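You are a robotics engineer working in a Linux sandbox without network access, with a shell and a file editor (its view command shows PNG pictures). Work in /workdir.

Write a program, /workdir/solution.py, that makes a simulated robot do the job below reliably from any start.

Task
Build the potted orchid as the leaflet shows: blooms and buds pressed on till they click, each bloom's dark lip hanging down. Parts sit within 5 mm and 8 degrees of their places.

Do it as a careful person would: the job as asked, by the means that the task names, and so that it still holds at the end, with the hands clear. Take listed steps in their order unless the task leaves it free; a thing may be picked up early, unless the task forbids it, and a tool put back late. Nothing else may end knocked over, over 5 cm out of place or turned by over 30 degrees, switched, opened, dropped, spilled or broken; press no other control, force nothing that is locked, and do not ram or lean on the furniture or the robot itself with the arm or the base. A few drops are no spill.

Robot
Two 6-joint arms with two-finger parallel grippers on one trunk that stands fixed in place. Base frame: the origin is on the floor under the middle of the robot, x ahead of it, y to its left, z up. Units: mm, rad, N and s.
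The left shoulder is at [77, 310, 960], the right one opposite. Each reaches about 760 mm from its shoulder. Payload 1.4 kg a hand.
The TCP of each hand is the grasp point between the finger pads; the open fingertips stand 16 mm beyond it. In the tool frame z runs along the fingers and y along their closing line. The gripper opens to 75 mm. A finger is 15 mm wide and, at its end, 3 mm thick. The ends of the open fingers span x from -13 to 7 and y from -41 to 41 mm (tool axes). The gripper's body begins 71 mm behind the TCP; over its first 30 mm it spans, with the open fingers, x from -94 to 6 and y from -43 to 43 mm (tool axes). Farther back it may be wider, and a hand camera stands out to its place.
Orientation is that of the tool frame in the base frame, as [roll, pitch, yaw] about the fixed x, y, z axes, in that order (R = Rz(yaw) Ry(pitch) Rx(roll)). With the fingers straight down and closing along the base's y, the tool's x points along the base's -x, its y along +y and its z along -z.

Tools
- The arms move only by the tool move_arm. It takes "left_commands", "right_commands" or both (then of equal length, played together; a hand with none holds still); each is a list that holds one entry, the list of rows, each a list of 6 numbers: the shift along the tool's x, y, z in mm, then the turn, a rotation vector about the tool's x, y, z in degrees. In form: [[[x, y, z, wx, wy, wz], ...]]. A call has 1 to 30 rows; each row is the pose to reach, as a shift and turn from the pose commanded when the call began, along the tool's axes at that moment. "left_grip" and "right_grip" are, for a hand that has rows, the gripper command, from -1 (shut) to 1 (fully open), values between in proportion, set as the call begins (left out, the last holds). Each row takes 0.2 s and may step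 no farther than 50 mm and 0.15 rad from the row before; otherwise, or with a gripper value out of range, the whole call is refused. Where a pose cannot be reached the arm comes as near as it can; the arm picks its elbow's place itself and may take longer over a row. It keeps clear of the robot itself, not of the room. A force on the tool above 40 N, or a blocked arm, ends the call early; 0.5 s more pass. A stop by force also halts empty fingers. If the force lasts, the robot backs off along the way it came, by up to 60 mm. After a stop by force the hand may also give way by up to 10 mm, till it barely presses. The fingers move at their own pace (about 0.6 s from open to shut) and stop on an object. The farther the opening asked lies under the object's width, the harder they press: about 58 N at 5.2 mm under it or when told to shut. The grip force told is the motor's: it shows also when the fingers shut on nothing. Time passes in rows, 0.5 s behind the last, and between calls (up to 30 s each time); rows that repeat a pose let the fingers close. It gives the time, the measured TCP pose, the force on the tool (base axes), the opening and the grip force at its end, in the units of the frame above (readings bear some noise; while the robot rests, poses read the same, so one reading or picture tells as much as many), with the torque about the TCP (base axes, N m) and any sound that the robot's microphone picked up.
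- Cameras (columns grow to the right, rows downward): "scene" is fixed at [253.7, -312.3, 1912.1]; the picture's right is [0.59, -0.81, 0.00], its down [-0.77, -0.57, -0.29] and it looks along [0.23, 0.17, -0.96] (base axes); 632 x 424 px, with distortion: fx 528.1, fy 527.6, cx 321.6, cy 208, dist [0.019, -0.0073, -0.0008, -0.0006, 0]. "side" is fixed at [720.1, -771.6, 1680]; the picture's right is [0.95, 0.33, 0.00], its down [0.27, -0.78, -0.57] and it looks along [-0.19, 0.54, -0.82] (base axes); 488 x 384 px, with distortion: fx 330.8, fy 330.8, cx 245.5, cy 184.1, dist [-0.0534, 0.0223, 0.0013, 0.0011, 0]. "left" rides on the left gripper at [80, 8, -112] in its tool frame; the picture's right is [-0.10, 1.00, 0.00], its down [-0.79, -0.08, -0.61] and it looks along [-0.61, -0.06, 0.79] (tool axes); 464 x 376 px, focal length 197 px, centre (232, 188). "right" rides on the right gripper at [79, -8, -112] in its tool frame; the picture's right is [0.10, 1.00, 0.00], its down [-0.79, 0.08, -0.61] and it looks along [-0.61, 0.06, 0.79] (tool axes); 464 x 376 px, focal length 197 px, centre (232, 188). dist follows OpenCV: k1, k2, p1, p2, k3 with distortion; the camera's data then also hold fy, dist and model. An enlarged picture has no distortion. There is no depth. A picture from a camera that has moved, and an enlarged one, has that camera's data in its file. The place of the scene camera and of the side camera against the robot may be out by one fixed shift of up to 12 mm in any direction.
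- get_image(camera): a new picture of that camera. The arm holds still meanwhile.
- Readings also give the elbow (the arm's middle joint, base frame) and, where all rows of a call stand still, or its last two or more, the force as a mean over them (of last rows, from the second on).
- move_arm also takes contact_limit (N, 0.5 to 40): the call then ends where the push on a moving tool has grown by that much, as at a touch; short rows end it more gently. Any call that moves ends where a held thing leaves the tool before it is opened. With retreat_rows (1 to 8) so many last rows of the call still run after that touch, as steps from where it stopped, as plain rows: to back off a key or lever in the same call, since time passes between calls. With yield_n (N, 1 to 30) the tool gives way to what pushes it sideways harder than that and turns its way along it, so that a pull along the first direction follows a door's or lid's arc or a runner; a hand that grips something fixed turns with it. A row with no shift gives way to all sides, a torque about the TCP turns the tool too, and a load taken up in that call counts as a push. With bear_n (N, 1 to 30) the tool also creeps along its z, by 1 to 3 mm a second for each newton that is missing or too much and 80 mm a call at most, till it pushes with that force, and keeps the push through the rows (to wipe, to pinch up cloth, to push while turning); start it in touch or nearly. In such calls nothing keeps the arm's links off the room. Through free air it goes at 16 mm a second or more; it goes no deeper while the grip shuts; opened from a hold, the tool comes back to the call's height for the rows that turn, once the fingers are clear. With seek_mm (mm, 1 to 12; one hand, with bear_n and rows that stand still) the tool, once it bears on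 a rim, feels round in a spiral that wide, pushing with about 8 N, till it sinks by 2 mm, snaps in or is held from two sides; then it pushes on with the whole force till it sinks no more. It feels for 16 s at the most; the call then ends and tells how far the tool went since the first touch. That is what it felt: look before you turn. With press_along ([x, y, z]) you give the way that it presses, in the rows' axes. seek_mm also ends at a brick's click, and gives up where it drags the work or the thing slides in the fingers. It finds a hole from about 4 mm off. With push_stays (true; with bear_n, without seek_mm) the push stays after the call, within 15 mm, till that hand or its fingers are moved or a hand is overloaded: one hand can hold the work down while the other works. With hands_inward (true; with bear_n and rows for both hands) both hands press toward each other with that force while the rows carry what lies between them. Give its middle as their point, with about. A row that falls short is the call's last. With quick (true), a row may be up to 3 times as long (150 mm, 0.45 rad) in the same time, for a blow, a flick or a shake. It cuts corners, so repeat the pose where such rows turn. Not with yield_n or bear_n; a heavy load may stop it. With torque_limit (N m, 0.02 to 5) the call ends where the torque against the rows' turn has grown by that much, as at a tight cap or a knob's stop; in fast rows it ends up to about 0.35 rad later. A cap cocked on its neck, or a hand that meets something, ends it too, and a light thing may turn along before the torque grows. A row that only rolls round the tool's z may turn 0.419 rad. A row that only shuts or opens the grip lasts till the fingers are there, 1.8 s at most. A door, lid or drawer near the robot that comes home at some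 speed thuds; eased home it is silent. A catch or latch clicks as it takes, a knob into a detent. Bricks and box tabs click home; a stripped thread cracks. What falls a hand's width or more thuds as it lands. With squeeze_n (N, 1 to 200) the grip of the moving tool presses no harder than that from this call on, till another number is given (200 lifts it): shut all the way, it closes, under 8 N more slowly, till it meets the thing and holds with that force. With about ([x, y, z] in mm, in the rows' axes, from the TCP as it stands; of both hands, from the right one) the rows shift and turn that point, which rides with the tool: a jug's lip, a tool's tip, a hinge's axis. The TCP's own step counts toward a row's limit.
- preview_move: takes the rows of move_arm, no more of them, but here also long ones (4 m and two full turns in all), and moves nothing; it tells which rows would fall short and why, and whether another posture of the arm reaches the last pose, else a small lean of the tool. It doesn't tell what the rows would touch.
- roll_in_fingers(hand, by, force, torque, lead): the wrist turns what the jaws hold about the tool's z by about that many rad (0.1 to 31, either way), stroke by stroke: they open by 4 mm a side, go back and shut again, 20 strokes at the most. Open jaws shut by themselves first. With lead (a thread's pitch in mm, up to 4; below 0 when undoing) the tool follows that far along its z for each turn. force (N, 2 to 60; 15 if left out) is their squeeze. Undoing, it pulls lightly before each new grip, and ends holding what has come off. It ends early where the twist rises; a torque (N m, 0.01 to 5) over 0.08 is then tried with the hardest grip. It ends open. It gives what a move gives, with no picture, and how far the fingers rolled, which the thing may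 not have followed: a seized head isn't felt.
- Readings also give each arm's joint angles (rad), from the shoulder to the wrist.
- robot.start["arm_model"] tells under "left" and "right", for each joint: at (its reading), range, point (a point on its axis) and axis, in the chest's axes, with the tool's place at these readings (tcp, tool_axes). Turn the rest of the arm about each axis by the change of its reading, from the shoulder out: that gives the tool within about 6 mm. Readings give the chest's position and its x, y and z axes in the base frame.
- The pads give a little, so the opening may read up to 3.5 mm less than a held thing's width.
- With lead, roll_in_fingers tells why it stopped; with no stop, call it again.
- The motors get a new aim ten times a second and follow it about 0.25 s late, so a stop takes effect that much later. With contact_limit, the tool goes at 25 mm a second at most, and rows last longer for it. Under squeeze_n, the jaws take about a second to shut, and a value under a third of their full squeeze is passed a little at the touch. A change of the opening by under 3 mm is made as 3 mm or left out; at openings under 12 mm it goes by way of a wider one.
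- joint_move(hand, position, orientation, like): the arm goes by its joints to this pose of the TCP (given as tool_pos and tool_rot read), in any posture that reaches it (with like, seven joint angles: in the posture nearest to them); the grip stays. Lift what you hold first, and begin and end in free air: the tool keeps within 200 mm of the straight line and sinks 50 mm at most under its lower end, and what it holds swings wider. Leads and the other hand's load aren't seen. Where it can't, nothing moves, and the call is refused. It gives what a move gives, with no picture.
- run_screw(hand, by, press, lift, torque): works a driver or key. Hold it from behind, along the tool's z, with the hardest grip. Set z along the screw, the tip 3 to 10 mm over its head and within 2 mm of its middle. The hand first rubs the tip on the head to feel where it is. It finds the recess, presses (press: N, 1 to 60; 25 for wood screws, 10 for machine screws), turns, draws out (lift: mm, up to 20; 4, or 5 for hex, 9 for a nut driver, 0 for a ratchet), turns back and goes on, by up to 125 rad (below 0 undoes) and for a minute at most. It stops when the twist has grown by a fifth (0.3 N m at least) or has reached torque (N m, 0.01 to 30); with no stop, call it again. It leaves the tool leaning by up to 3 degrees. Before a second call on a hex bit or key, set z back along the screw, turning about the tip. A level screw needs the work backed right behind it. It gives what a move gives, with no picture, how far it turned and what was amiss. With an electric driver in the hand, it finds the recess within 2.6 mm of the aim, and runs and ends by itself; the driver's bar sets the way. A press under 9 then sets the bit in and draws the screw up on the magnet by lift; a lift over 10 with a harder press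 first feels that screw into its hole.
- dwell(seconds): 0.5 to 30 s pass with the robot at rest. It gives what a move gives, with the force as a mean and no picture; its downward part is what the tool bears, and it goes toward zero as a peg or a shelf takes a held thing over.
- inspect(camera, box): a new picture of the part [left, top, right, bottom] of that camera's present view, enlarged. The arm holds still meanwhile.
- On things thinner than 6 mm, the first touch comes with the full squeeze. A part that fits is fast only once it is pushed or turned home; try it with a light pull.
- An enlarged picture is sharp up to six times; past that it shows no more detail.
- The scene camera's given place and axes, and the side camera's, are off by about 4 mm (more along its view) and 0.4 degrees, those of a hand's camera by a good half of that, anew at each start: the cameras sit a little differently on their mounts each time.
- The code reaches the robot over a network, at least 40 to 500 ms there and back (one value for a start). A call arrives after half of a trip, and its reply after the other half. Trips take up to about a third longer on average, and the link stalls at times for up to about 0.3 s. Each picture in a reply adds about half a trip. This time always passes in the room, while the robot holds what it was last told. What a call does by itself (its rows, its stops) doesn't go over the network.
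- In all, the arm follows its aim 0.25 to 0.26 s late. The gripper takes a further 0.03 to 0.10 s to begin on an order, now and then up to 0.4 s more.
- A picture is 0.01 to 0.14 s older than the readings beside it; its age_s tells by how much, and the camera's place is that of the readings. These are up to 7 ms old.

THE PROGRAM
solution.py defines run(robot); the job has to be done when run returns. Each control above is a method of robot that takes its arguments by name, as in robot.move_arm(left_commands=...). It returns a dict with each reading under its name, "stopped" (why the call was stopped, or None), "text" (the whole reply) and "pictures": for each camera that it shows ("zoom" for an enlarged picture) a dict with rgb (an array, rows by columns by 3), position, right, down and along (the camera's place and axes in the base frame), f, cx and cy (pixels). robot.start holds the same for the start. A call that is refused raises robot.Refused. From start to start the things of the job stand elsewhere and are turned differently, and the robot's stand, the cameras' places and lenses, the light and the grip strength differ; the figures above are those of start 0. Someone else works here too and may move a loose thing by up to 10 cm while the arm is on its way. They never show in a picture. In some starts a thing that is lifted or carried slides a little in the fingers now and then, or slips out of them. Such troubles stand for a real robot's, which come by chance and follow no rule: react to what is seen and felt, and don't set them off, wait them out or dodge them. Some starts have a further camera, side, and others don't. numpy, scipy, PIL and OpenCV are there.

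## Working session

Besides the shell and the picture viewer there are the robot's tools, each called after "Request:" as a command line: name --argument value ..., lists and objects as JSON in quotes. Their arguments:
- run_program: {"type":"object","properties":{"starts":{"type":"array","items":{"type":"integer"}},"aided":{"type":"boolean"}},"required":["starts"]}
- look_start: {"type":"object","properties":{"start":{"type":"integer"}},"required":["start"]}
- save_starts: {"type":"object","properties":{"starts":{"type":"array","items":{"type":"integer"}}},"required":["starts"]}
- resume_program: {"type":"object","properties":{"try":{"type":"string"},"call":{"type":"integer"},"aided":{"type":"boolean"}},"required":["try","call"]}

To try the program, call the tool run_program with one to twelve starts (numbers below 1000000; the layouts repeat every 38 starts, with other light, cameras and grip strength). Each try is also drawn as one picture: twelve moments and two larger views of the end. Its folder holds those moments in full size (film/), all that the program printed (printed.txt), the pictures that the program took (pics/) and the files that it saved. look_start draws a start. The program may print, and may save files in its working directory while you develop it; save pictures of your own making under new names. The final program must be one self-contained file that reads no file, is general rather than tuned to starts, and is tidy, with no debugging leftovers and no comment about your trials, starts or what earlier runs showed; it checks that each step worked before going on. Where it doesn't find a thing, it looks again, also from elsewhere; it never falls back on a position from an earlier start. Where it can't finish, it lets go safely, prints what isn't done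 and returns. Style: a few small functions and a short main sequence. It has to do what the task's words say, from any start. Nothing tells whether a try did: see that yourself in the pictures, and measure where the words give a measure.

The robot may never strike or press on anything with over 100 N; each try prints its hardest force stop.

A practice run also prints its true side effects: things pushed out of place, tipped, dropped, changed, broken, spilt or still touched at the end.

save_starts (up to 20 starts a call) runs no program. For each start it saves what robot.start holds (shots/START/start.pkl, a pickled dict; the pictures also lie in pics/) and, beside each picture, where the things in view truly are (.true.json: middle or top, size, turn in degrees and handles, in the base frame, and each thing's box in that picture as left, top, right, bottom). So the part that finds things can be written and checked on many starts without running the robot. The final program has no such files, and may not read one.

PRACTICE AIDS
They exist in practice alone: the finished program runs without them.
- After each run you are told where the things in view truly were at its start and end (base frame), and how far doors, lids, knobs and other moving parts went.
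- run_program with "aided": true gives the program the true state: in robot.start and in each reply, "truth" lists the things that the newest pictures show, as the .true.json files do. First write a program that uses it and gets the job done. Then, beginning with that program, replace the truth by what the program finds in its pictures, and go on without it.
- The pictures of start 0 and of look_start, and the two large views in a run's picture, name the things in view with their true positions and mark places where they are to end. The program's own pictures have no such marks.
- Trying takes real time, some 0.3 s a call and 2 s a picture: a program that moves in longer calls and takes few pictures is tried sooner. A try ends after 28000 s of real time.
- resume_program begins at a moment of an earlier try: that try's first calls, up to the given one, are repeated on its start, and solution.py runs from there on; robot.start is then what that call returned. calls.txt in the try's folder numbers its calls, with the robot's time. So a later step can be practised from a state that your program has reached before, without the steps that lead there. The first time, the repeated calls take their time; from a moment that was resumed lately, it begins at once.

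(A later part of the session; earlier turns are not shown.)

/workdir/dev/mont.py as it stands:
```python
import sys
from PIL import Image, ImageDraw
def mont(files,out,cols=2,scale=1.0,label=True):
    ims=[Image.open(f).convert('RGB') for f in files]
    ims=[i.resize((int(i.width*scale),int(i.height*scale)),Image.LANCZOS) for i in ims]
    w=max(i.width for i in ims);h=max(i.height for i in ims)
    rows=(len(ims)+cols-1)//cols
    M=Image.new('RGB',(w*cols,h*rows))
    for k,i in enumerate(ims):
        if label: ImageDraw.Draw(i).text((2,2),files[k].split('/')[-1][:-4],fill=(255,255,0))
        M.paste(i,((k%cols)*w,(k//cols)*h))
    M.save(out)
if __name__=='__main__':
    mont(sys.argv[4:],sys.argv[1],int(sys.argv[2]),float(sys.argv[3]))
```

View /workdir/pics/a.png

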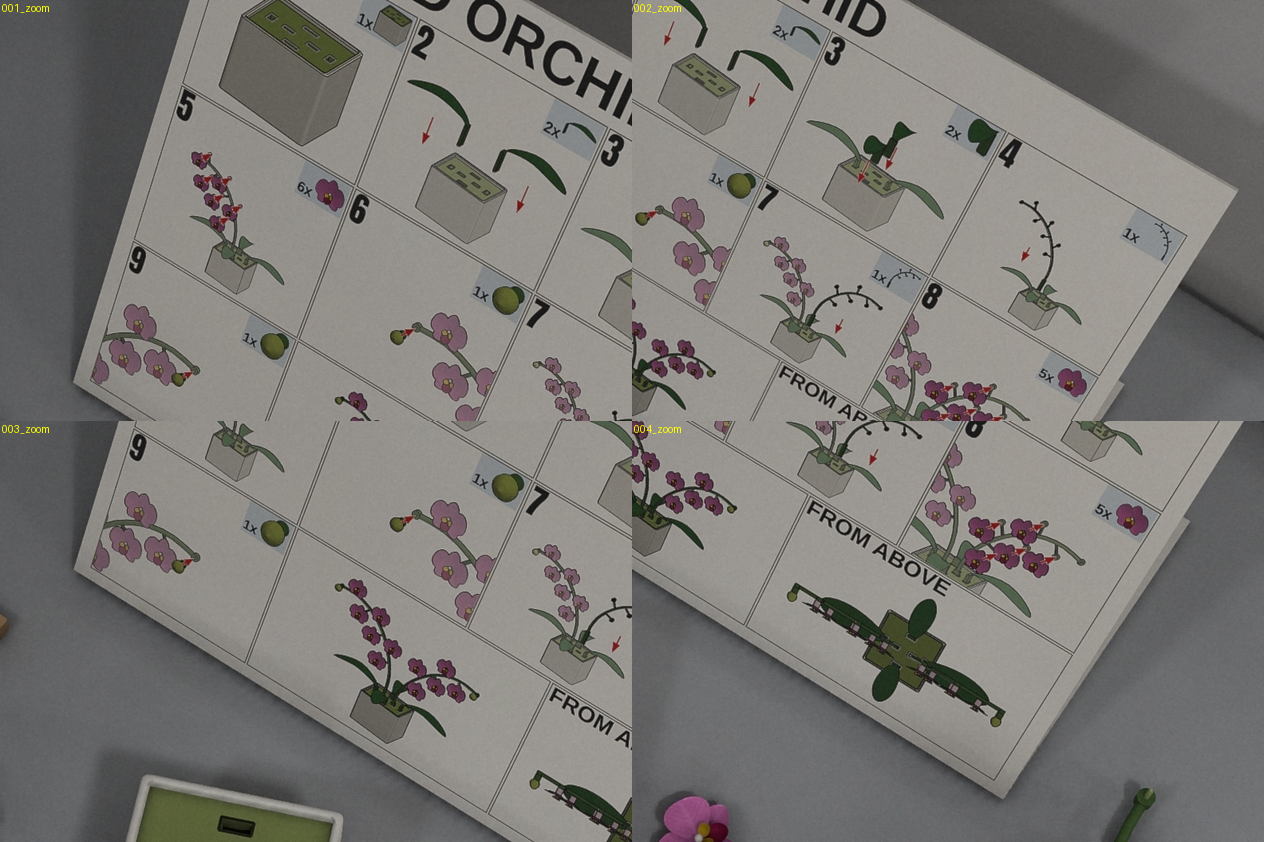

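View /workdir/pics/b.png

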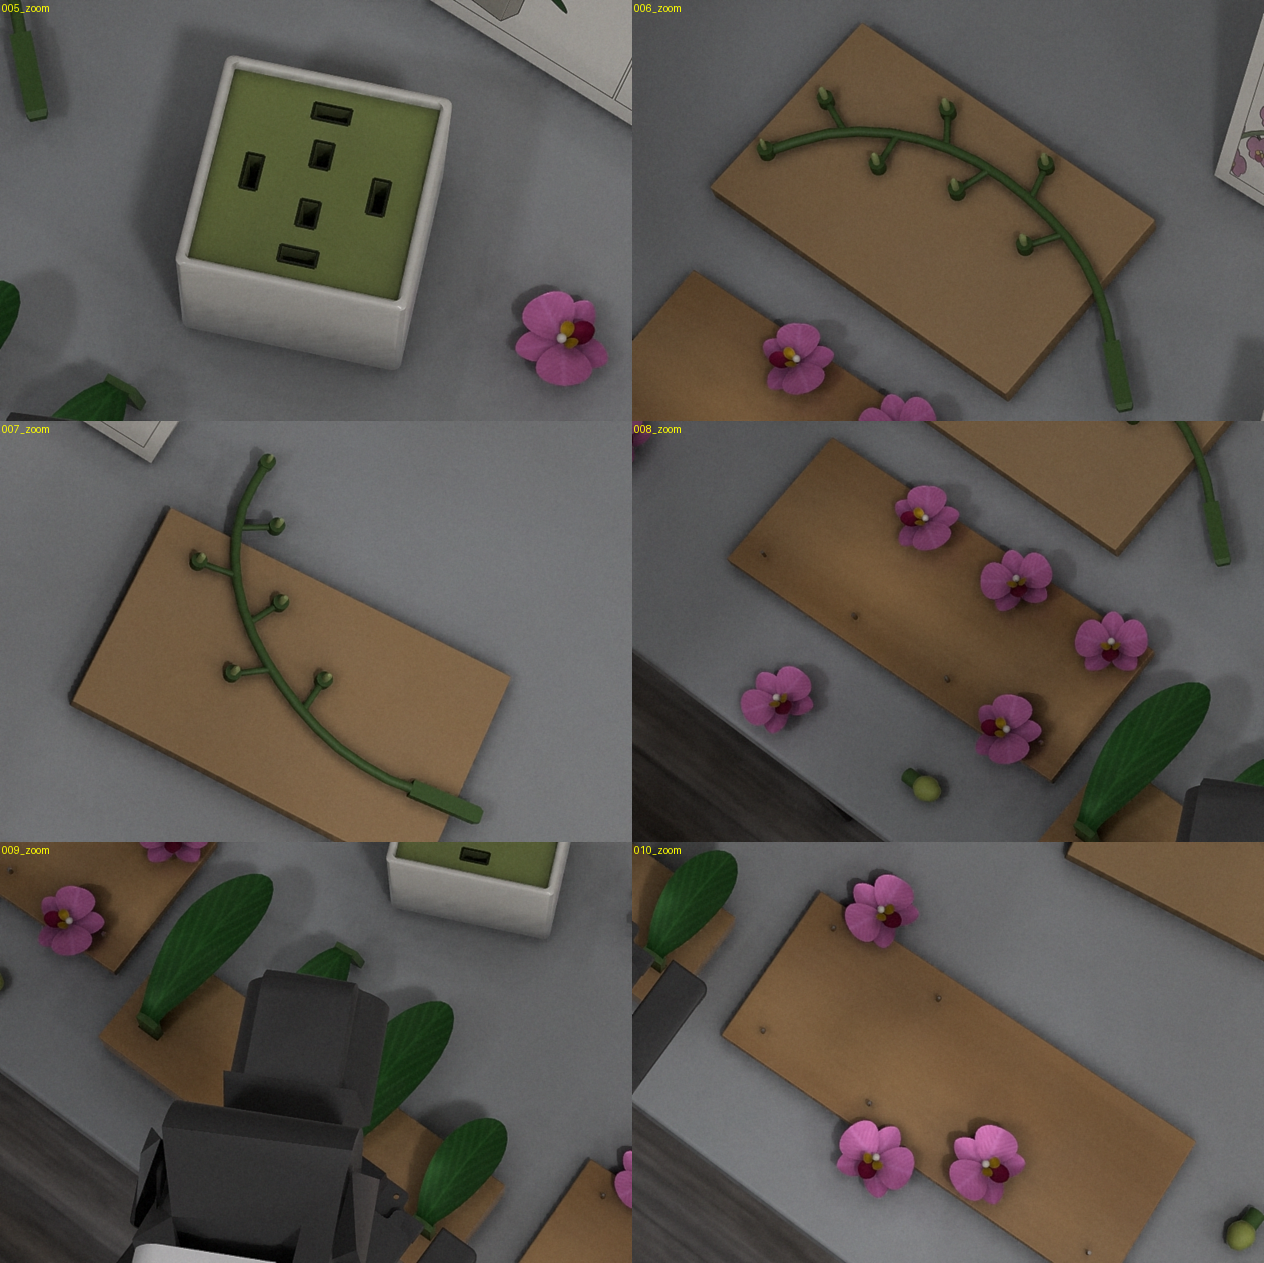

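View /workdir/pics/c.png

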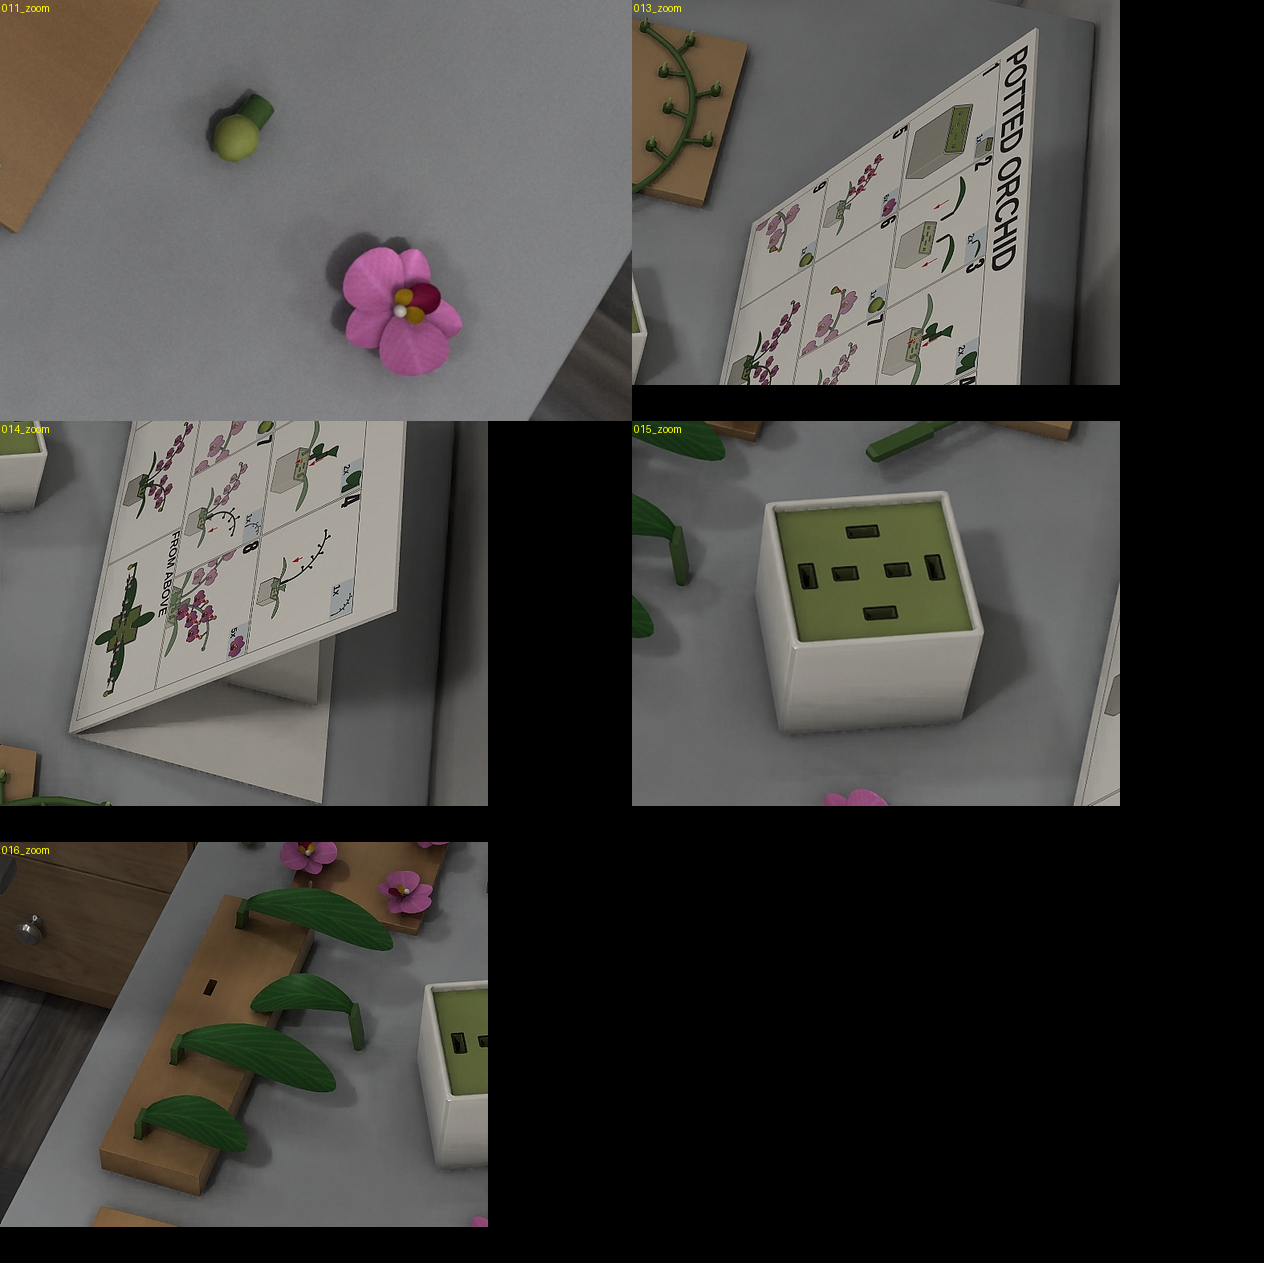

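```bash
cd /workdir; ls shots/1/pics; python3 dev/mont.py pics/a.png 3 1 $(for i in 1 2 3 4 5 6 7 8 9; do echo shots/$i/pics/000_scene.png; done);  python3 dev/mont.py pics/b.png 3 1 $(for i in 10 11 12 13 14 15 16 17 18; do echo shots/$i/pics/000_scene.png; done)
cat > dev/tr.py <<'EOF'
import json,sys,pickle
for s in map(int,sys.argv[1:]):
    st=pickle.load(open(f'/workdir/shots/{s}/start.pkl','rb'))
    T={}
    for c in ['scene','side','left','right']:
        try: d=json.load(open(f'/workdir/shots/{s}/pics/000_{c}.true.json'))
        except: continue
        for t in d['things']: T[(t['name'],tuple(t['centre']))]=t
    print('== start',s,'chest',st['chest position'],list(st['pictures']), 'scene',st['pictures']['scene']['position'],st['pictures']['scene']['f'], st['pictures']['scene']['rgb'].shape)
    for k in sorted(T):
        t=T[k]
        if 'bloom' in k[0] and t['tilt']<5: continue
        print('  ',t['name'],t['centre'],t['size'],t['yaw'],t['tilt'],t['foot_top_z'])
    print('   blooms',sum('bloom' in k[0] for k in T))
EOF
python3 dev/tr.py 1 2 3 4 5 6
```

```text
000_left.json
000_left.png
000_left.true.json
000_right.json
000_right.png
000_right.true.json
000_scene.json
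000_scene.png
000_scene.true.json
000_side.json
000_side.png
000_side.true.json
== start 1 chest [0.1, 0.1, 959.9] ['scene', 'right', 'left', 'side'] scene [ 123.9 -193.1 2254.6] 574.3 (424, 632, 3)
   long orchid leaf [376.0, -39.0, 750.0] [118.0, 40.0, 57.0] 95.0 18 [705.0, 795.0]
   long orchid leaf [475.0, -34.0, 770.0] [118.0, 40.0, 57.0] 0.0 3 [739.0, 801.0]
   orchid bloom [390.0, -185.0, 750.0] [44.0, 42.0, 19.0] 136.0 35 [726.0, 774.0]
   orchid bud [462.0, 359.0, 755.0] [16.0, 16.0, 27.0] -93.0 80 [745.0, 765.0]
   orchid pot [626.0, 75.0, 779.0] [101.0, 101.0, 79.0] 91.0 0 [740.0, 819.0]
   short flower spike [630.0, -287.0, 759.0] [168.0, 210.0, 17.0] -131.0 0 [751.0, 768.0]
   short orchid leaf [516.0, 24.0, 749.0] [78.0, 34.0, 56.0] -3.0 27 [707.0, 792.0]
   short orchid leaf [545.0, -105.0, 749.0] [78.0, 34.0, 56.0] -9.0 27 [707.0, 792.0]
   tall flower spike [716.0, 307.0, 759.0] [186.0, 241.0, 17.0] -68.0 0 [751.0, 768.0]
   blooms 8
== start 2 chest [-0.1, -0.0, 960.1] ['scene', 'right', 'left', 'side'] scene [  84.6  275.2 2183.5] 574.3 (424, 632, 3)
   long orchid leaf [378.0, 88.0, 770.0] [118.0, 40.0, 57.0] -1.0 3 [739.0, 801.0]
   long orchid leaf [379.0, -69.0, 755.0] [118.0, 40.0, 57.0] -109.0 79 [727.0, 783.0]
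   orchid bloom [310.0, 267.0, 750.0] [44.0, 42.0, 19.0] -179.0 35 [726.0, 774.0]
   orchid bud [273.0, 430.0, 747.0] [16.0, 16.0, 27.0] -141.0 80 [736.0, 758.0]
   orchid pot [480.0, -4.0, 779.0] [101.0, 101.0, 79.0] 84.0 0 [740.0, 819.0]
   short flower spike [503.0, -347.0, 759.0] [168.0, 210.0, 17.0] -105.0 0 [751.0, 768.0]
   short orchid leaf [289.0, -121.0, 762.0] [78.0, 34.0, 56.0] 4.0 10 [727.0, 796.0]
   short orchid leaf [356.0, 20.0, 770.0] [78.0, 34.0, 56.0] -1.0 3 [740.0, 800.0]
   tall flower spike [622.0, 333.0, 759.0] [186.0, 241.0, 17.0] -36.0 0 [751.0, 768.0]
   blooms 8
== start 3 chest [-0.1, 0.3, 959.9] ['scene', 'right', 'left', 'side'] scene [ 581.8  155.3 1878.3] 527.5 (424, 632, 3)
   long orchid leaf [320.0, -103.0, 750.0] [118.0, 40.0, 57.0] 82.0 18 [705.0, 795.0]
   long orchid leaf [433.0, -87.0, 770.0] [118.0, 40.0, 57.0] -4.0 3 [739.0, 801.0]
   orchid bud [403.0, 231.0, 755.0] [16.0, 16.0, 27.0] 7.0 80 [745.0, 765.0]
   orchid pot [581.0, -97.0, 779.0] [101.0, 101.0, 79.0] -49.0 0 [740.0, 819.0]
   short flower spike [569.0, -331.0, 759.0] [168.0, 210.0, 17.0] -139.0 0 [751.0, 768.0]
   short orchid leaf [408.0, -153.0, 770.0] [78.0, 34.0, 56.0] -4.0 3 [740.0, 800.0]
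   short orchid leaf [501.0, 28.0, 749.0] [78.0, 34.0, 56.0] 120.0 27 [707.0, 792.0]
   tall flower spike [573.0, 249.0, 759.0] [186.0, 241.0, 17.0] -41.0 0 [751.0, 768.0]
   blooms 8
== start 4 chest [-0.1, -0.0, 960.0] ['scene', 'right', 'left', 'side'] scene [ 694.4  327.1 1902.3] 437.2 (424, 632, 3)
   long orchid leaf [425.0, 152.0, 770.0] [118.0, 40.0, 57.0] 0.0 3 [739.0, 801.0]
   long orchid leaf [644.0, -50.0, 750.0] [118.0, 40.0, 57.0] -5.0 18 [705.0, 795.0]
   orchid bud [322.0, 217.0, 747.0] [16.0, 16.0, 27.0] 130.0 80 [736.0, 758.0]
   orchid pot [600.0, 109.0, 779.0] [101.0, 101.0, 79.0] -43.0 0 [740.0, 819.0]
   short flower spike [569.0, -222.0, 759.0] [168.0, 210.0, 17.0] -123.0 0 [751.0, 768.0]
   short orchid leaf [324.0, 29.0, 749.0] [78.0, 34.0, 56.0] -89.0 27 [707.0, 792.0]
   short orchid leaf [405.0, 84.0, 770.0] [78.0, 34.0, 56.0] 0.0 3 [740.0, 800.0]
   tall flower spike [738.0, 417.0, 758.0] [186.0, 241.0, 17.0] -100.0 5 [738.0, 778.0]
   blooms 8
== start 5 chest [-0.0, -0.1, 960.1] ['scene', 'right', 'left', 'side'] scene [ 525.7    6.8 1934.4] 559.2 (424, 632, 3)
   long orchid leaf [325.0, -34.0, 770.0] [118.0, 40.0, 57.0] 0.0 3 [739.0, 801.0]
   long orchid leaf [325.0, 102.0, 770.0] [118.0, 40.0, 57.0] 0.0 3 [739.0, 801.0]
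   orchid bud [317.0, 525.0, 747.0] [16.0, 16.0, 27.0] 53.0 80 [736.0, 758.0]
   orchid pot [470.0, 34.0, 779.0] [101.0, 101.0, 79.0] -69.0 0 [740.0, 819.0]
   short flower spike [516.0, -326.0, 759.0] [168.0, 210.0, 17.0] -153.0 0 [751.0, 768.0]
   short orchid leaf [305.0, -102.0, 770.0] [78.0, 34.0, 56.0] 0.0 3 [740.0, 800.0]
   short orchid leaf [305.0, 34.0, 770.0] [78.0, 34.0, 56.0] 0.0 3 [740.0, 800.0]
   tall flower spike [470.0, 299.0, 759.0] [186.0, 241.0, 17.0] -25.0 0 [751.0, 768.0]
   blooms 8
== start 6 chest [-0.1, 0.1, 960.1] ['scene', 'right', 'left', 'side'] scene [ 856.4   51.3 1832.5] 574.3 (424, 632, 3)
   long orchid leaf [362.0, -94.0, 750.0] [118.0, 40.0, 57.0] 178.0 18 [704.0, 796.0]
   long orchid leaf [412.0, 57.0, 770.0] [118.0, 40.0, 57.0] 3.0 3 [739.0, 801.0]
   orchid bud [492.0, 429.0, 747.0] [16.0, 16.0, 27.0] -142.0 80 [736.0, 758.0]
   orchid pot [588.0, -50.0, 779.0] [101.0, 101.0, 79.0] -90.0 0 [740.0, 819.0]
   short flower spike [564.0, -380.0, 756.0] [168.0, 210.0, 17.0] 91.0 6 [739.0, 773.0]
   short orchid leaf [474.0, -27.0, 749.0] [78.0, 34.0, 56.0] -37.0 27 [707.0, 792.0]
   short orchid leaf [609.0, -158.0, 749.0] [78.0, 34.0, 56.0] -19.0 27 [707.0, 792.0]
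   tall flower spike [573.0, 249.0, 759.0] [186.0, 241.0, 17.0] -41.0 0 [751.0, 768.0]
   blooms 8
```

View /workdir/pics/a.png

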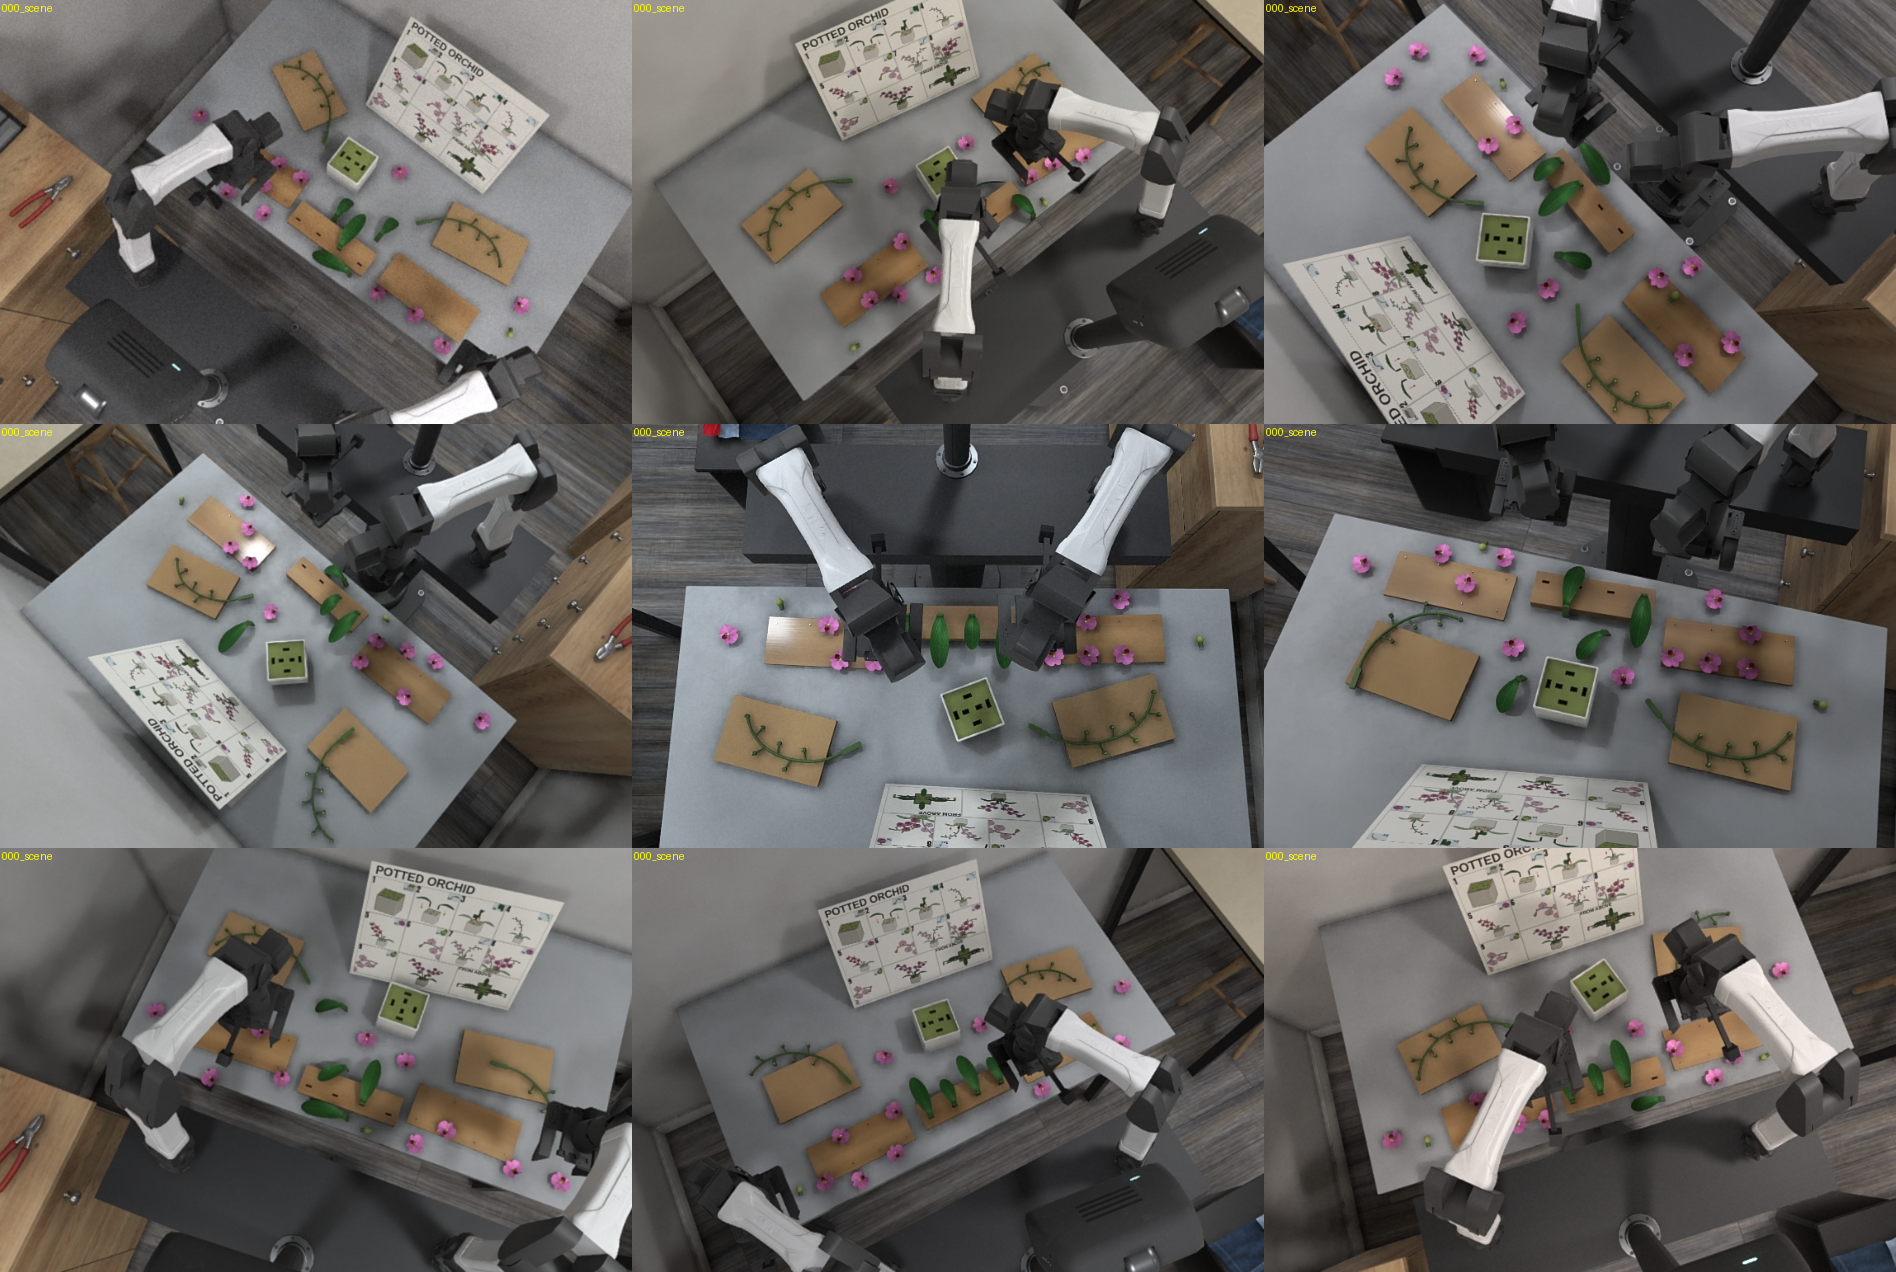

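View /workdir/pics/b.png

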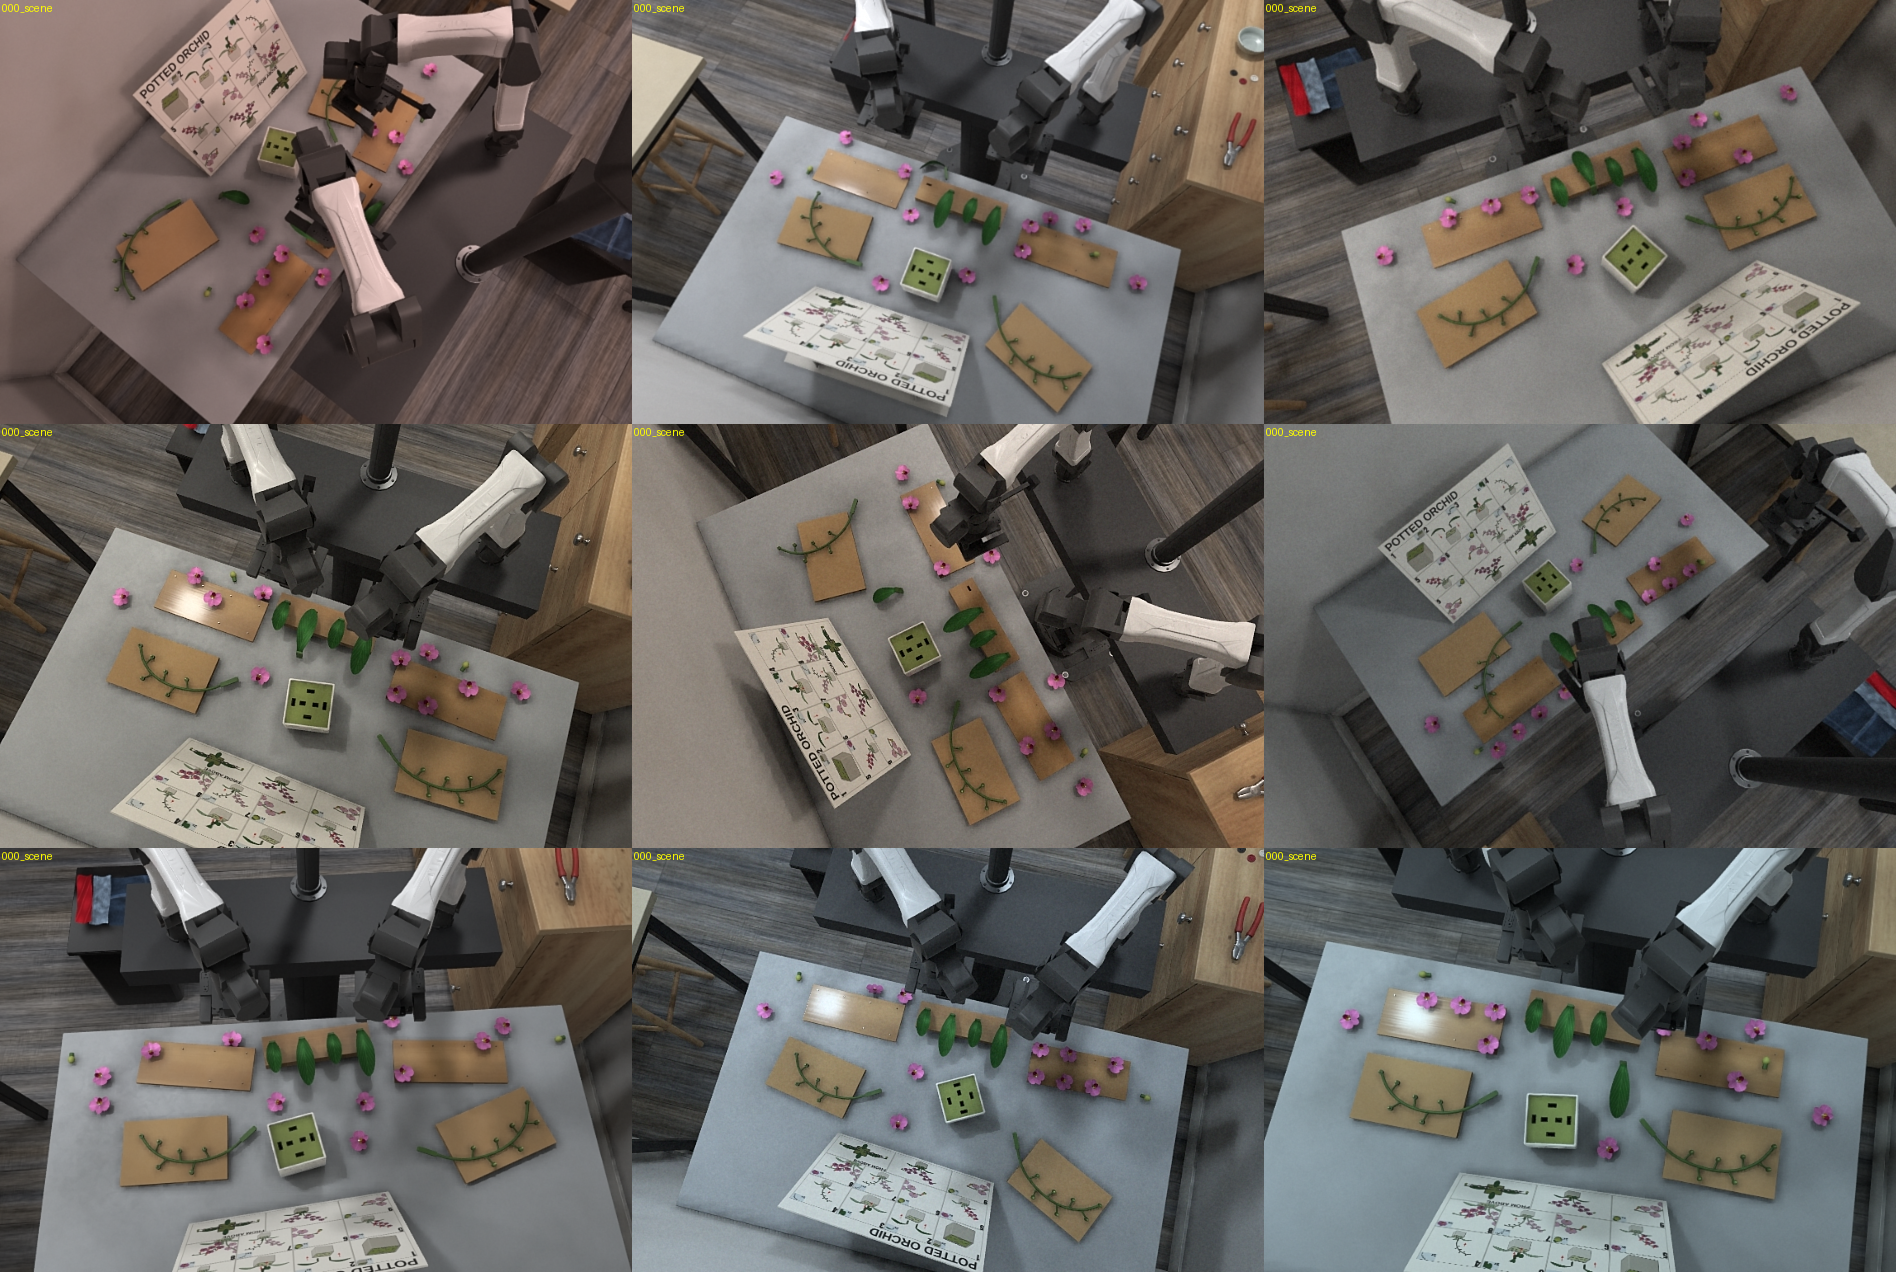

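```bash
cd /workdir; cat > dev/tr2.py <<'EOF'
import json,sys,pickle,collections
A=collections.defaultdict(list)
for s in range(20):
    st=pickle.load(open(f'/workdir/shots/{s}/start.pkl','rb'))
    T={}
    for c in ['scene','side','left','right']:
        try: d=json.load(open(f'/workdir/shots/{s}/pics/000_{c}.true.json'))
        except: continue
        for t in d['things']: T[(t['name'],tuple(t['centre']))]=t
    print(s,[k for k in st['pictures']], st['pictures']['scene']['position'].round(),st['pictures']['scene']['f'], st['pictures']['left']['f'], st['pictures']['left']['rgb'].shape,'L',st['left_tool_pos'],'R',st['right_tool_pos'])
    for k,t in T.items():
        A[(t['name'],t['tilt'],t['centre'][2])].append((s,int(t['centre'][0]),int(t['centre'][1]),int(t['yaw'])))
for k in sorted(A):
    print(k,len(A[k]),A[k][:20] if 'pot' in k[0] or 'spike' in k[0] else A[k][:8])
EOF
python3 dev/tr2.py
```

```text
0 ['scene', 'right', 'left', 'side'] [ 254. -312. 1912.] 528.1 197.2 (376, 464, 3) L [271.8, 454.0, 982.7] R [293.3, -157.3, 986.3]
1 ['scene', 'right', 'left', 'side'] [ 124. -193. 2255.] 574.3 197.2 (376, 464, 3) L [329.9, 216.5, 987.8] R [278.2, -439.7, 983.4]
2 ['scene', 'right', 'left', 'side'] [  85.  275. 2184.] 574.3 197.2 (376, 464, 3) L [252.5, 99.7, 1030.0] R [303.3, -136.3, 987.5]
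3 ['scene', 'right', 'left', 'side'] [ 582.  155. 1878.] 527.5 197.2 (376, 464, 3) L [259.6, 83.0, 987.6] R [301.9, -138.9, 987.4]
4 ['scene', 'right', 'left', 'side'] [ 694.  327. 1902.] 437.2 197.2 (376, 464, 3) L [287.6, 166.3, 1016.5] R [266.9, -55.4, 987.4]
5 ['scene', 'right', 'left', 'side'] [ 526.    7. 1934.] 559.2 197.2 (376, 464, 3) L [304.5, 135.6, 987.3] R [313.6, -114.7, 987.5]
6 ['scene', 'right', 'left', 'side'] [ 856.   51. 1832.] 574.3 197.2 (376, 464, 3) L [312.4, 113.8, 986.9] R [294.0, -154.3, 986.4]
7 ['scene', 'right', 'left', 'side'] [ 107.  -15. 1921.] 485.3 197.2 (376, 464, 3) L [329.7, 216.0, 986.6] R [294.3, -414.9, 984.3]
8 ['scene', 'right', 'left', 'side'] [  31.  184. 2196.] 574.3 197.2 (376, 464, 3) L [268.2, 453.6, 984.4] R [298.1, -150.9, 1027.3]
9 ['scene', 'right', 'left', 'side'] [ 149.   55. 1946.] 501.1 197.2 (376, 464, 3) L [259.7, 78.8, 1019.2] R [328.2, -219.5, 986.8]
10 ['scene', 'right', 'left', 'side'] [ 147.  349. 1871.] 440.2 197.2 (376, 464, 3) L [230.7, 145.4, 1033.1] R [312.6, -112.1, 988.2]
11 ['scene', 'right', 'left', 'side'] [ 801.  191. 1872.] 434.8 197.2 (376, 464, 3) L [289.2, 165.8, 985.3] R [301.9, -138.7, 986.4]
12 ['scene', 'right', 'left', 'side'] [ 735. -144. 1893.] 516.5 197.2 (376, 464, 3) L [282.1, 176.6, 1017.4] R [263.6, -64.2, 986.9]
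13 ['scene', 'right', 'left', 'side'] [ 655.  103. 1869.] 494.8 197.2 (376, 464, 3) L [311.3, 124.3, 987.1] R [264.3, -73.6, 987.0]
14 ['scene', 'right', 'left', 'side'] [ 587.  119. 2000.] 484.9 197.2 (376, 464, 3) L [259.6, 83.1, 987.4] R [334.9, -206.8, 987.3]
15 ['scene', 'right', 'left', 'side'] [ 211.  275. 1874.] 411.8 197.2 (376, 464, 3) L [286.7, 173.8, 986.1] R [278.6, -437.6, 983.9]
16 ['scene', 'right', 'left', 'side'] [ 812.  -39. 1902.] 541.0 197.2 (376, 464, 3) L [308.2, 126.9, 987.8] R [297.3, -148.7, 987.3]
17 ['scene', 'right', 'left', 'side'] [ 615.   48. 1929.] 452.1 197.2 (376, 464, 3) L [292.1, 162.1, 986.5] R [266.0, -61.8, 987.1]
18 ['scene', 'right', 'left', 'side'] [ 653.   62. 1899.] 561.0 197.2 (376, 464, 3) L [306.5, 129.5, 987.6] R [256.3, -87.1, 1007.5]
19 ['scene', 'right', 'left', 'side'] [ 796.  -74. 1890.] 531.0 197.2 (376, 464, 3) L [305.5, 129.1, 987.4] R [298.5, -146.6, 986.5]
('long orchid leaf', 3, 770.0) 31 [(0, 475, -84, 0), (0, 475, 52, 0), (1, 475, -34, 0), (2, 378, 88, -1), (3, 433, -87, -4), (4, 425, 152, 0), (5, 325, -34, 0), (5, 325, 102, 0)]
('long orchid leaf', 7, 762.0) 1 [(13, 353, -40, -177)]
('long orchid leaf', 18, 750.0) 7 [(1, 376, -39, 95), (3, 320, -103, 82), (4, 644, -50, -5), (6, 362, -94, 178), (7, 273, 46, 93), (12, 317, 26, -178), (18, 458, 97, 3)]
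('long orchid leaf', 79, 755.0) 1 [(2, 379, -69, -109)]
('orchid bloom', 0, 749.0) 81 [(0, 448, 467, 9), (0, 375, 265, -17), (0, 665, -155, 49), (1, 375, 190, 4), (1, 366, 306, -92), (1, 494, 517, 102), (1, 699, -40, 144), (2, 291, 170, 78)]
('orchid bloom', 0, 757.0) 76 [(0, 442, 136, -145), (0, 524, 120, -53), (0, 522, 194, -38), (0, 520, 268, -133), (0, 437, -374, -2), (1, 517, 169, -52), (1, 439, 239, -107), (1, 513, 243, -37)]
('orchid bloom', 35, 750.0) 3 [(1, 390, -185, 136), (2, 310, 267, -179), (7, 315, 176, 114)]
('orchid bud', 79, 747.0) 2 [(10, 441, 422, -6), (14, 331, 356, -54)]
('orchid bud', 80, 747.0) 13 [(0, 386, 159, 132), (2, 273, 430, -141), (4, 322, 217, 130), (5, 317, 525, 53), (6, 492, 429, -142), (8, 372, 426, 127), (9, 283, 408, 133), (12, 300, 386, 50)]
('orchid bud', 80, 755.0) 5 [(1, 462, 359, -93), (3, 403, 231, 7), (7, 326, 323, -103), (11, 398, 433, -63), (18, 346, 387, -2)]
('orchid pot', 0, 779.0) 20 [(0, 639, -36, -156), (1, 626, 75, 91), (2, 480, -4, 84), (3, 581, -97, -49), (4, 600, 109, -43), (5, 470, 34, -69), (6, 588, -50, -90), (7, 573, -51, -1), (8, 603, -67, -98), (9, 510, -86, 108), (10, 512, 18, -158), (11, 611, 41, -89), (12, 564, 45, -65), (13, 518, 28, 102), (14, 604, -64, -179), (15, 649, 75, 4), (16, 561, -62, -78), (17, 523, 39, 28), (18, 551, -25, -82), (19, 524, 59, -39)]
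('short flower spike', 0, 759.0) 18 [(0, 757, -422, 12), (1, 630, -287, -131), (2, 503, -347, -105), (3, 569, -331, -139), (4, 569, -222, -123), (5, 516, -326, -153), (8, 583, -369, -147), (9, 545, -378, -97), (10, 466, -229, -122), (11, 570, -244, -176), (12, 505, -276, -129), (13, 519, -281, -139), (14, 703, -487, -41), (15, 691, -236, -129), (16, 519, -281, -139), (17, 532, -297, -149), (18, 519, -281, -139), (19, 565, -306, -176)]
('short flower spike', 6, 756.0) 2 [(6, 564, -380, 91), (7, 451, -404, -179)]
('short orchid leaf', 3, 770.0) 23 [(0, 455, -152, 0), (2, 356, 20, -1), (3, 408, -153, -4), (4, 405, 84, 0), (5, 305, 34, 0), (5, 305, -102, 0), (8, 423, -12, 0), (8, 422, -148, 0)]
('short orchid leaf', 10, 762.0) 4 [(0, 491, -18, -173), (2, 289, -121, 4), (7, 368, 58, 132), (19, 322, -109, -10)]
('short orchid leaf', 27, 749.0) 12 [(1, 516, 24, -3), (1, 545, -105, -9), (3, 501, 28, 120), (4, 324, 29, -89), (6, 474, -27, -37), (6, 609, -158, -19), (7, 530, 123, 109), (9, 217, -118, 87)]
('short orchid leaf', 82, 753.0) 1 [(11, 321, -59, -63)]
('tall flower spike', 0, 759.0) 17 [(0, 623, 249, -41), (1, 716, 307, -68), (2, 622, 333, -36), (3, 573, 249, -41), (5, 470, 299, -25), (6, 573, 249, -41), (7, 597, 342, -45), (9, 465, 270, -30), (10, 623, 424, -24), (11, 661, 352, -63), (12, 523, 349, -41), (13, 524, 344, -37), (14, 573, 249, -41), (16, 542, 342, -22), (17, 649, 320, -67), (18, 523, 299, -41), (19, 596, 335, -40)]
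('tall flower spike', 2, 758.0) 1 [(15, 527, 312, 3)]
('tall flower spike', 4, 756.0) 1 [(8, 655, 320, -74)]
('tall flower spike', 5, 758.0) 1 [(4, 738, 417, -100)]
```

```bash
cd /workdir
cat > solution.py <<'EOF'
import time
import numpy as np
def run(robot):
    def show(tag,f,**k):
        t=time.time()
        try:
            r=f(**k)
        except robot.Refused as e:
            print(tag,'REFUSED',e); return
        print('-----',tag,round(time.time()-t,2),list(r.get('pictures',{})),[k for k in r if not k.startswith(('left','right'))])
        print(r['text'])
        return r
    show('move',robot.move_arm,right_commands=[[[0,0,-20,0,0,0]]])
    show('preview',robot.preview_move,right_commands=[[[0,0,-20,0,0,0],[-900,0,0,0,0,0]]])
    show('preview0',robot.preview_move,right_commands=[[[0,0,0,0,0,0]]])
    show('dwell',robot.dwell,seconds=0.5)
    show('img',robot.get_image,camera='right')
    show('insp',robot.inspect,camera='right',box=[180,120,280,200])
    show('jm',robot.joint_move,hand='right',position=[400,-300,950],orientation=[3.14,0,3.14])
    show('touch',robot.move_arm,right_commands=[[[0,0,20*i,0,0,0] for i in range(1,12)]],contact_limit=5,right_grip=-1)
    show('touch',robot.move_arm,right_commands=[[[0,0,20*i,0,0,0] for i in range(1,3)]],contact_limit=5,right_grip=-1)
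    show('move',robot.move_arm,right_commands=[[[0,0,-20,0,0,0]]])
EOF
```

```text
(no output)
```

Request:
run_program --starts '[0]'

```text
start 0: the program ran to its end; ended at 17 s after 10 calls; force stops 0; side effects: none; picture: runs/003_start0/film.png
truly, at the start (base frame, mm): orchid pot middle [639.0, -36.0, 779.0], turned -156.0 degrees; long orchid leaf middle [475.0, -84.0, 770.0], turned 0.0 degrees; long orchid leaf middle [475.0, 52.0, 770.0], turned 0.0 degrees; short orchid leaf middle [491.0, -18.0, 762.0], turned -173.0 degrees; short orchid leaf middle [455.0, -152.0, 770.0], turned 0.0 degrees; tall flower spike middle [623.0, 249.0, 759.0], turned -41.0 degrees; short flower spike middle [757.0, -422.0, 759.0], turned 12.0 degrees; orchid bloom middle [442.0, 136.0, 757.0], turned -145.0 degrees; orchid bloom middle [524.0, 120.0, 757.0], turned -53.0 degrees; orchid bloom middle [448.0, 467.0, 749.0], turned 9.0 degrees; orchid bloom middle [522.0, 194.0, 757.0], turned -38.0 degrees; orchid bloom middle [375.0, 265.0, 749.0], turned -17.0 degrees; orchid bloom middle [520.0, 268.0, 757.0], turned -133.0 degrees; orchid bud middle [386.0, 159.0, 747.0], turned 132.0 degrees; orchid bloom middle [665.0, -155.0, 749.0], turned 49.0 degrees; orchid bloom middle [437.0, -374.0, 757.0], turned -2.0 degrees
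truly, at the end (base frame, mm): orchid pot middle [639.0, -36.0, 779.0], turned -156.0 degrees; long orchid leaf middle [475.0, -84.0, 770.0], turned 0.0 degrees; long orchid leaf middle [475.0, 52.0, 770.0], turned 0.0 degrees; short orchid leaf middle [491.0, -18.0, 762.0], turned -173.0 degrees; short orchid leaf middle [455.0, -152.0, 770.0], turned 0.0 degrees; tall flower spike middle [623.0, 249.0, 759.0], turned -41.0 degrees; short flower spike middle [757.0, -422.0, 759.0], turned 12.0 degrees; orchid bloom middle [442.0, 136.0, 757.0], turned -145.0 degrees; orchid bloom middle [524.0, 120.0, 757.0], turned -53.0 degrees; orchid bloom middle [448.0, 467.0, 749.0], turned 9.0 degrees; orchid bloom middle [522.0, 194.0, 757.0], turned -38.0 degrees; orchid bloom middle [375.0, 265.0, 749.0], turned -17.0 degrees; orchid bloom middle [520.0, 268.0, 757.0], turned -133.0 degrees; orchid bud middle [386.0, 159.0, 747.0], turned 132.0 degrees; orchid bloom middle [665.0, -155.0, 749.0], turned 49.0 degrees; orchid bloom middle [437.0, -374.0, 757.0], turned -2.0 degrees
-300.9, 768.4]
right_tool_rot: [-3.142, 0.014, 3.128]
right_contact_force: [0.5, 0.4, -0.2]
right_torque: [-0.03, -0.13, -0.03]
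right_width: 0.0
right_grasp_force: 44.5
right_joint angles: [-0.003, 0.681, 0.0, 1.796, 0.651, 1.573, 0.01]
right_elbow: [246.1, -300.9, 1165.0]
right joints allow a turn about the tool's z of: [2.094, -2.094]
chest position: [-0.1, -0.1, 960.1]
chest axes: [[1.0, 0.0, 0.0], [0.0, 1.0, 0.0], [0.0, 0.0, 1.0]]
stopped in row 11 (right hand): the force on the tool changed by as much as was asked; the commanded pose now lies on the row's line, as far along as the tool got
----- touch 2.02 [] ['stopped', 'text', 't', 'chest position', 'chest axes', 'stopped in row 2 (right hand)', 'pictures']
t: 16.0
left_tool_pos: [271.7, 454.1, 982.6]
left_tool_rot: [3.14, -0.009, -3.133]
left_contact_force: [0.2, -0.4, 0.2]
left_torque: [0.01, -0.02, -0.01]
left_width: 74.9
left_grasp_force: 0.0
left_joint angles: [-0.539, 0.105, 0.0, 1.705, 1.337, 1.576, -0.531]
left_elbow: [101.1, 324.9, 1223.0]
right_tool_pos: [404.0, -301.3, 767.9]
right_tool_rot: [-3.142, 0.014, 3.126]
right_contact_force: [0.4, 1.0, 1.1]
right_torque: [-0.04, -0.16, -0.03]
right_width: 0.0
right_grasp_force: 44.6
right_joint angles: [-0.005, 0.682, 0.0, 1.796, 0.649, 1.571, 0.01]
right_elbow: [246.1, -300.9, 1165.0]
right joints allow a turn about the tool's z of: [2.094, -2.094]
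chest position: [-0.1, -0.1, 960.1]
chest axes: [[1.0, 0.0, 0.0001], [0.0, 1.0, 0.0], [-0.0001, 0.0, 1.0]]
stopped in row 2 (right hand): the force on the tool changed by as much as was asked; the commanded pose now lies on the row's line, as far along as the tool got
----- move 1.06 [] ['stopped', 'text', 't', 'chest position', 'chest axes', 'pictures']
t: 17.1
left_tool_pos: [271.7, 454.1, 982.6]
left_tool_rot: [3.14, -0.009, -3.133]
left_contact_force: [0.0, 0.2, -0.3]
left_torque: [0.02, -0.03, 0.04]
left_width: 74.9
left_grasp_force: 0.2
left_joint angles: [-0.539, 0.105, 0.0, 1.705, 1.337, 1.576, -0.531]
left_elbow: [101.1, 324.9, 1223.0]
right_tool_pos: [397.7, -301.3, 776.2]
right_tool_rot: [-3.142, -0.01, 3.126]
right_contact_force: [-1.0, 0.1, -3.7]
right_torque: [0.03, -0.08, -0.01]
right_width: 0.0
right_grasp_force: 44.9
right_joint angles: [-0.005, 0.663, 0.0, 1.792, 0.695, 1.571, 0.009]
right_elbow: [242.7, -301.1, 1168.1]
right joints allow a turn about the tool's z of: [2.094, -2.094]
chest position: [-0.1, -0.1, 960.1]
chest axes: [[1.0, 0.0, 0.0], [0.0, 1.0, 0.0], [0.0, 0.0, 1.0]]
```

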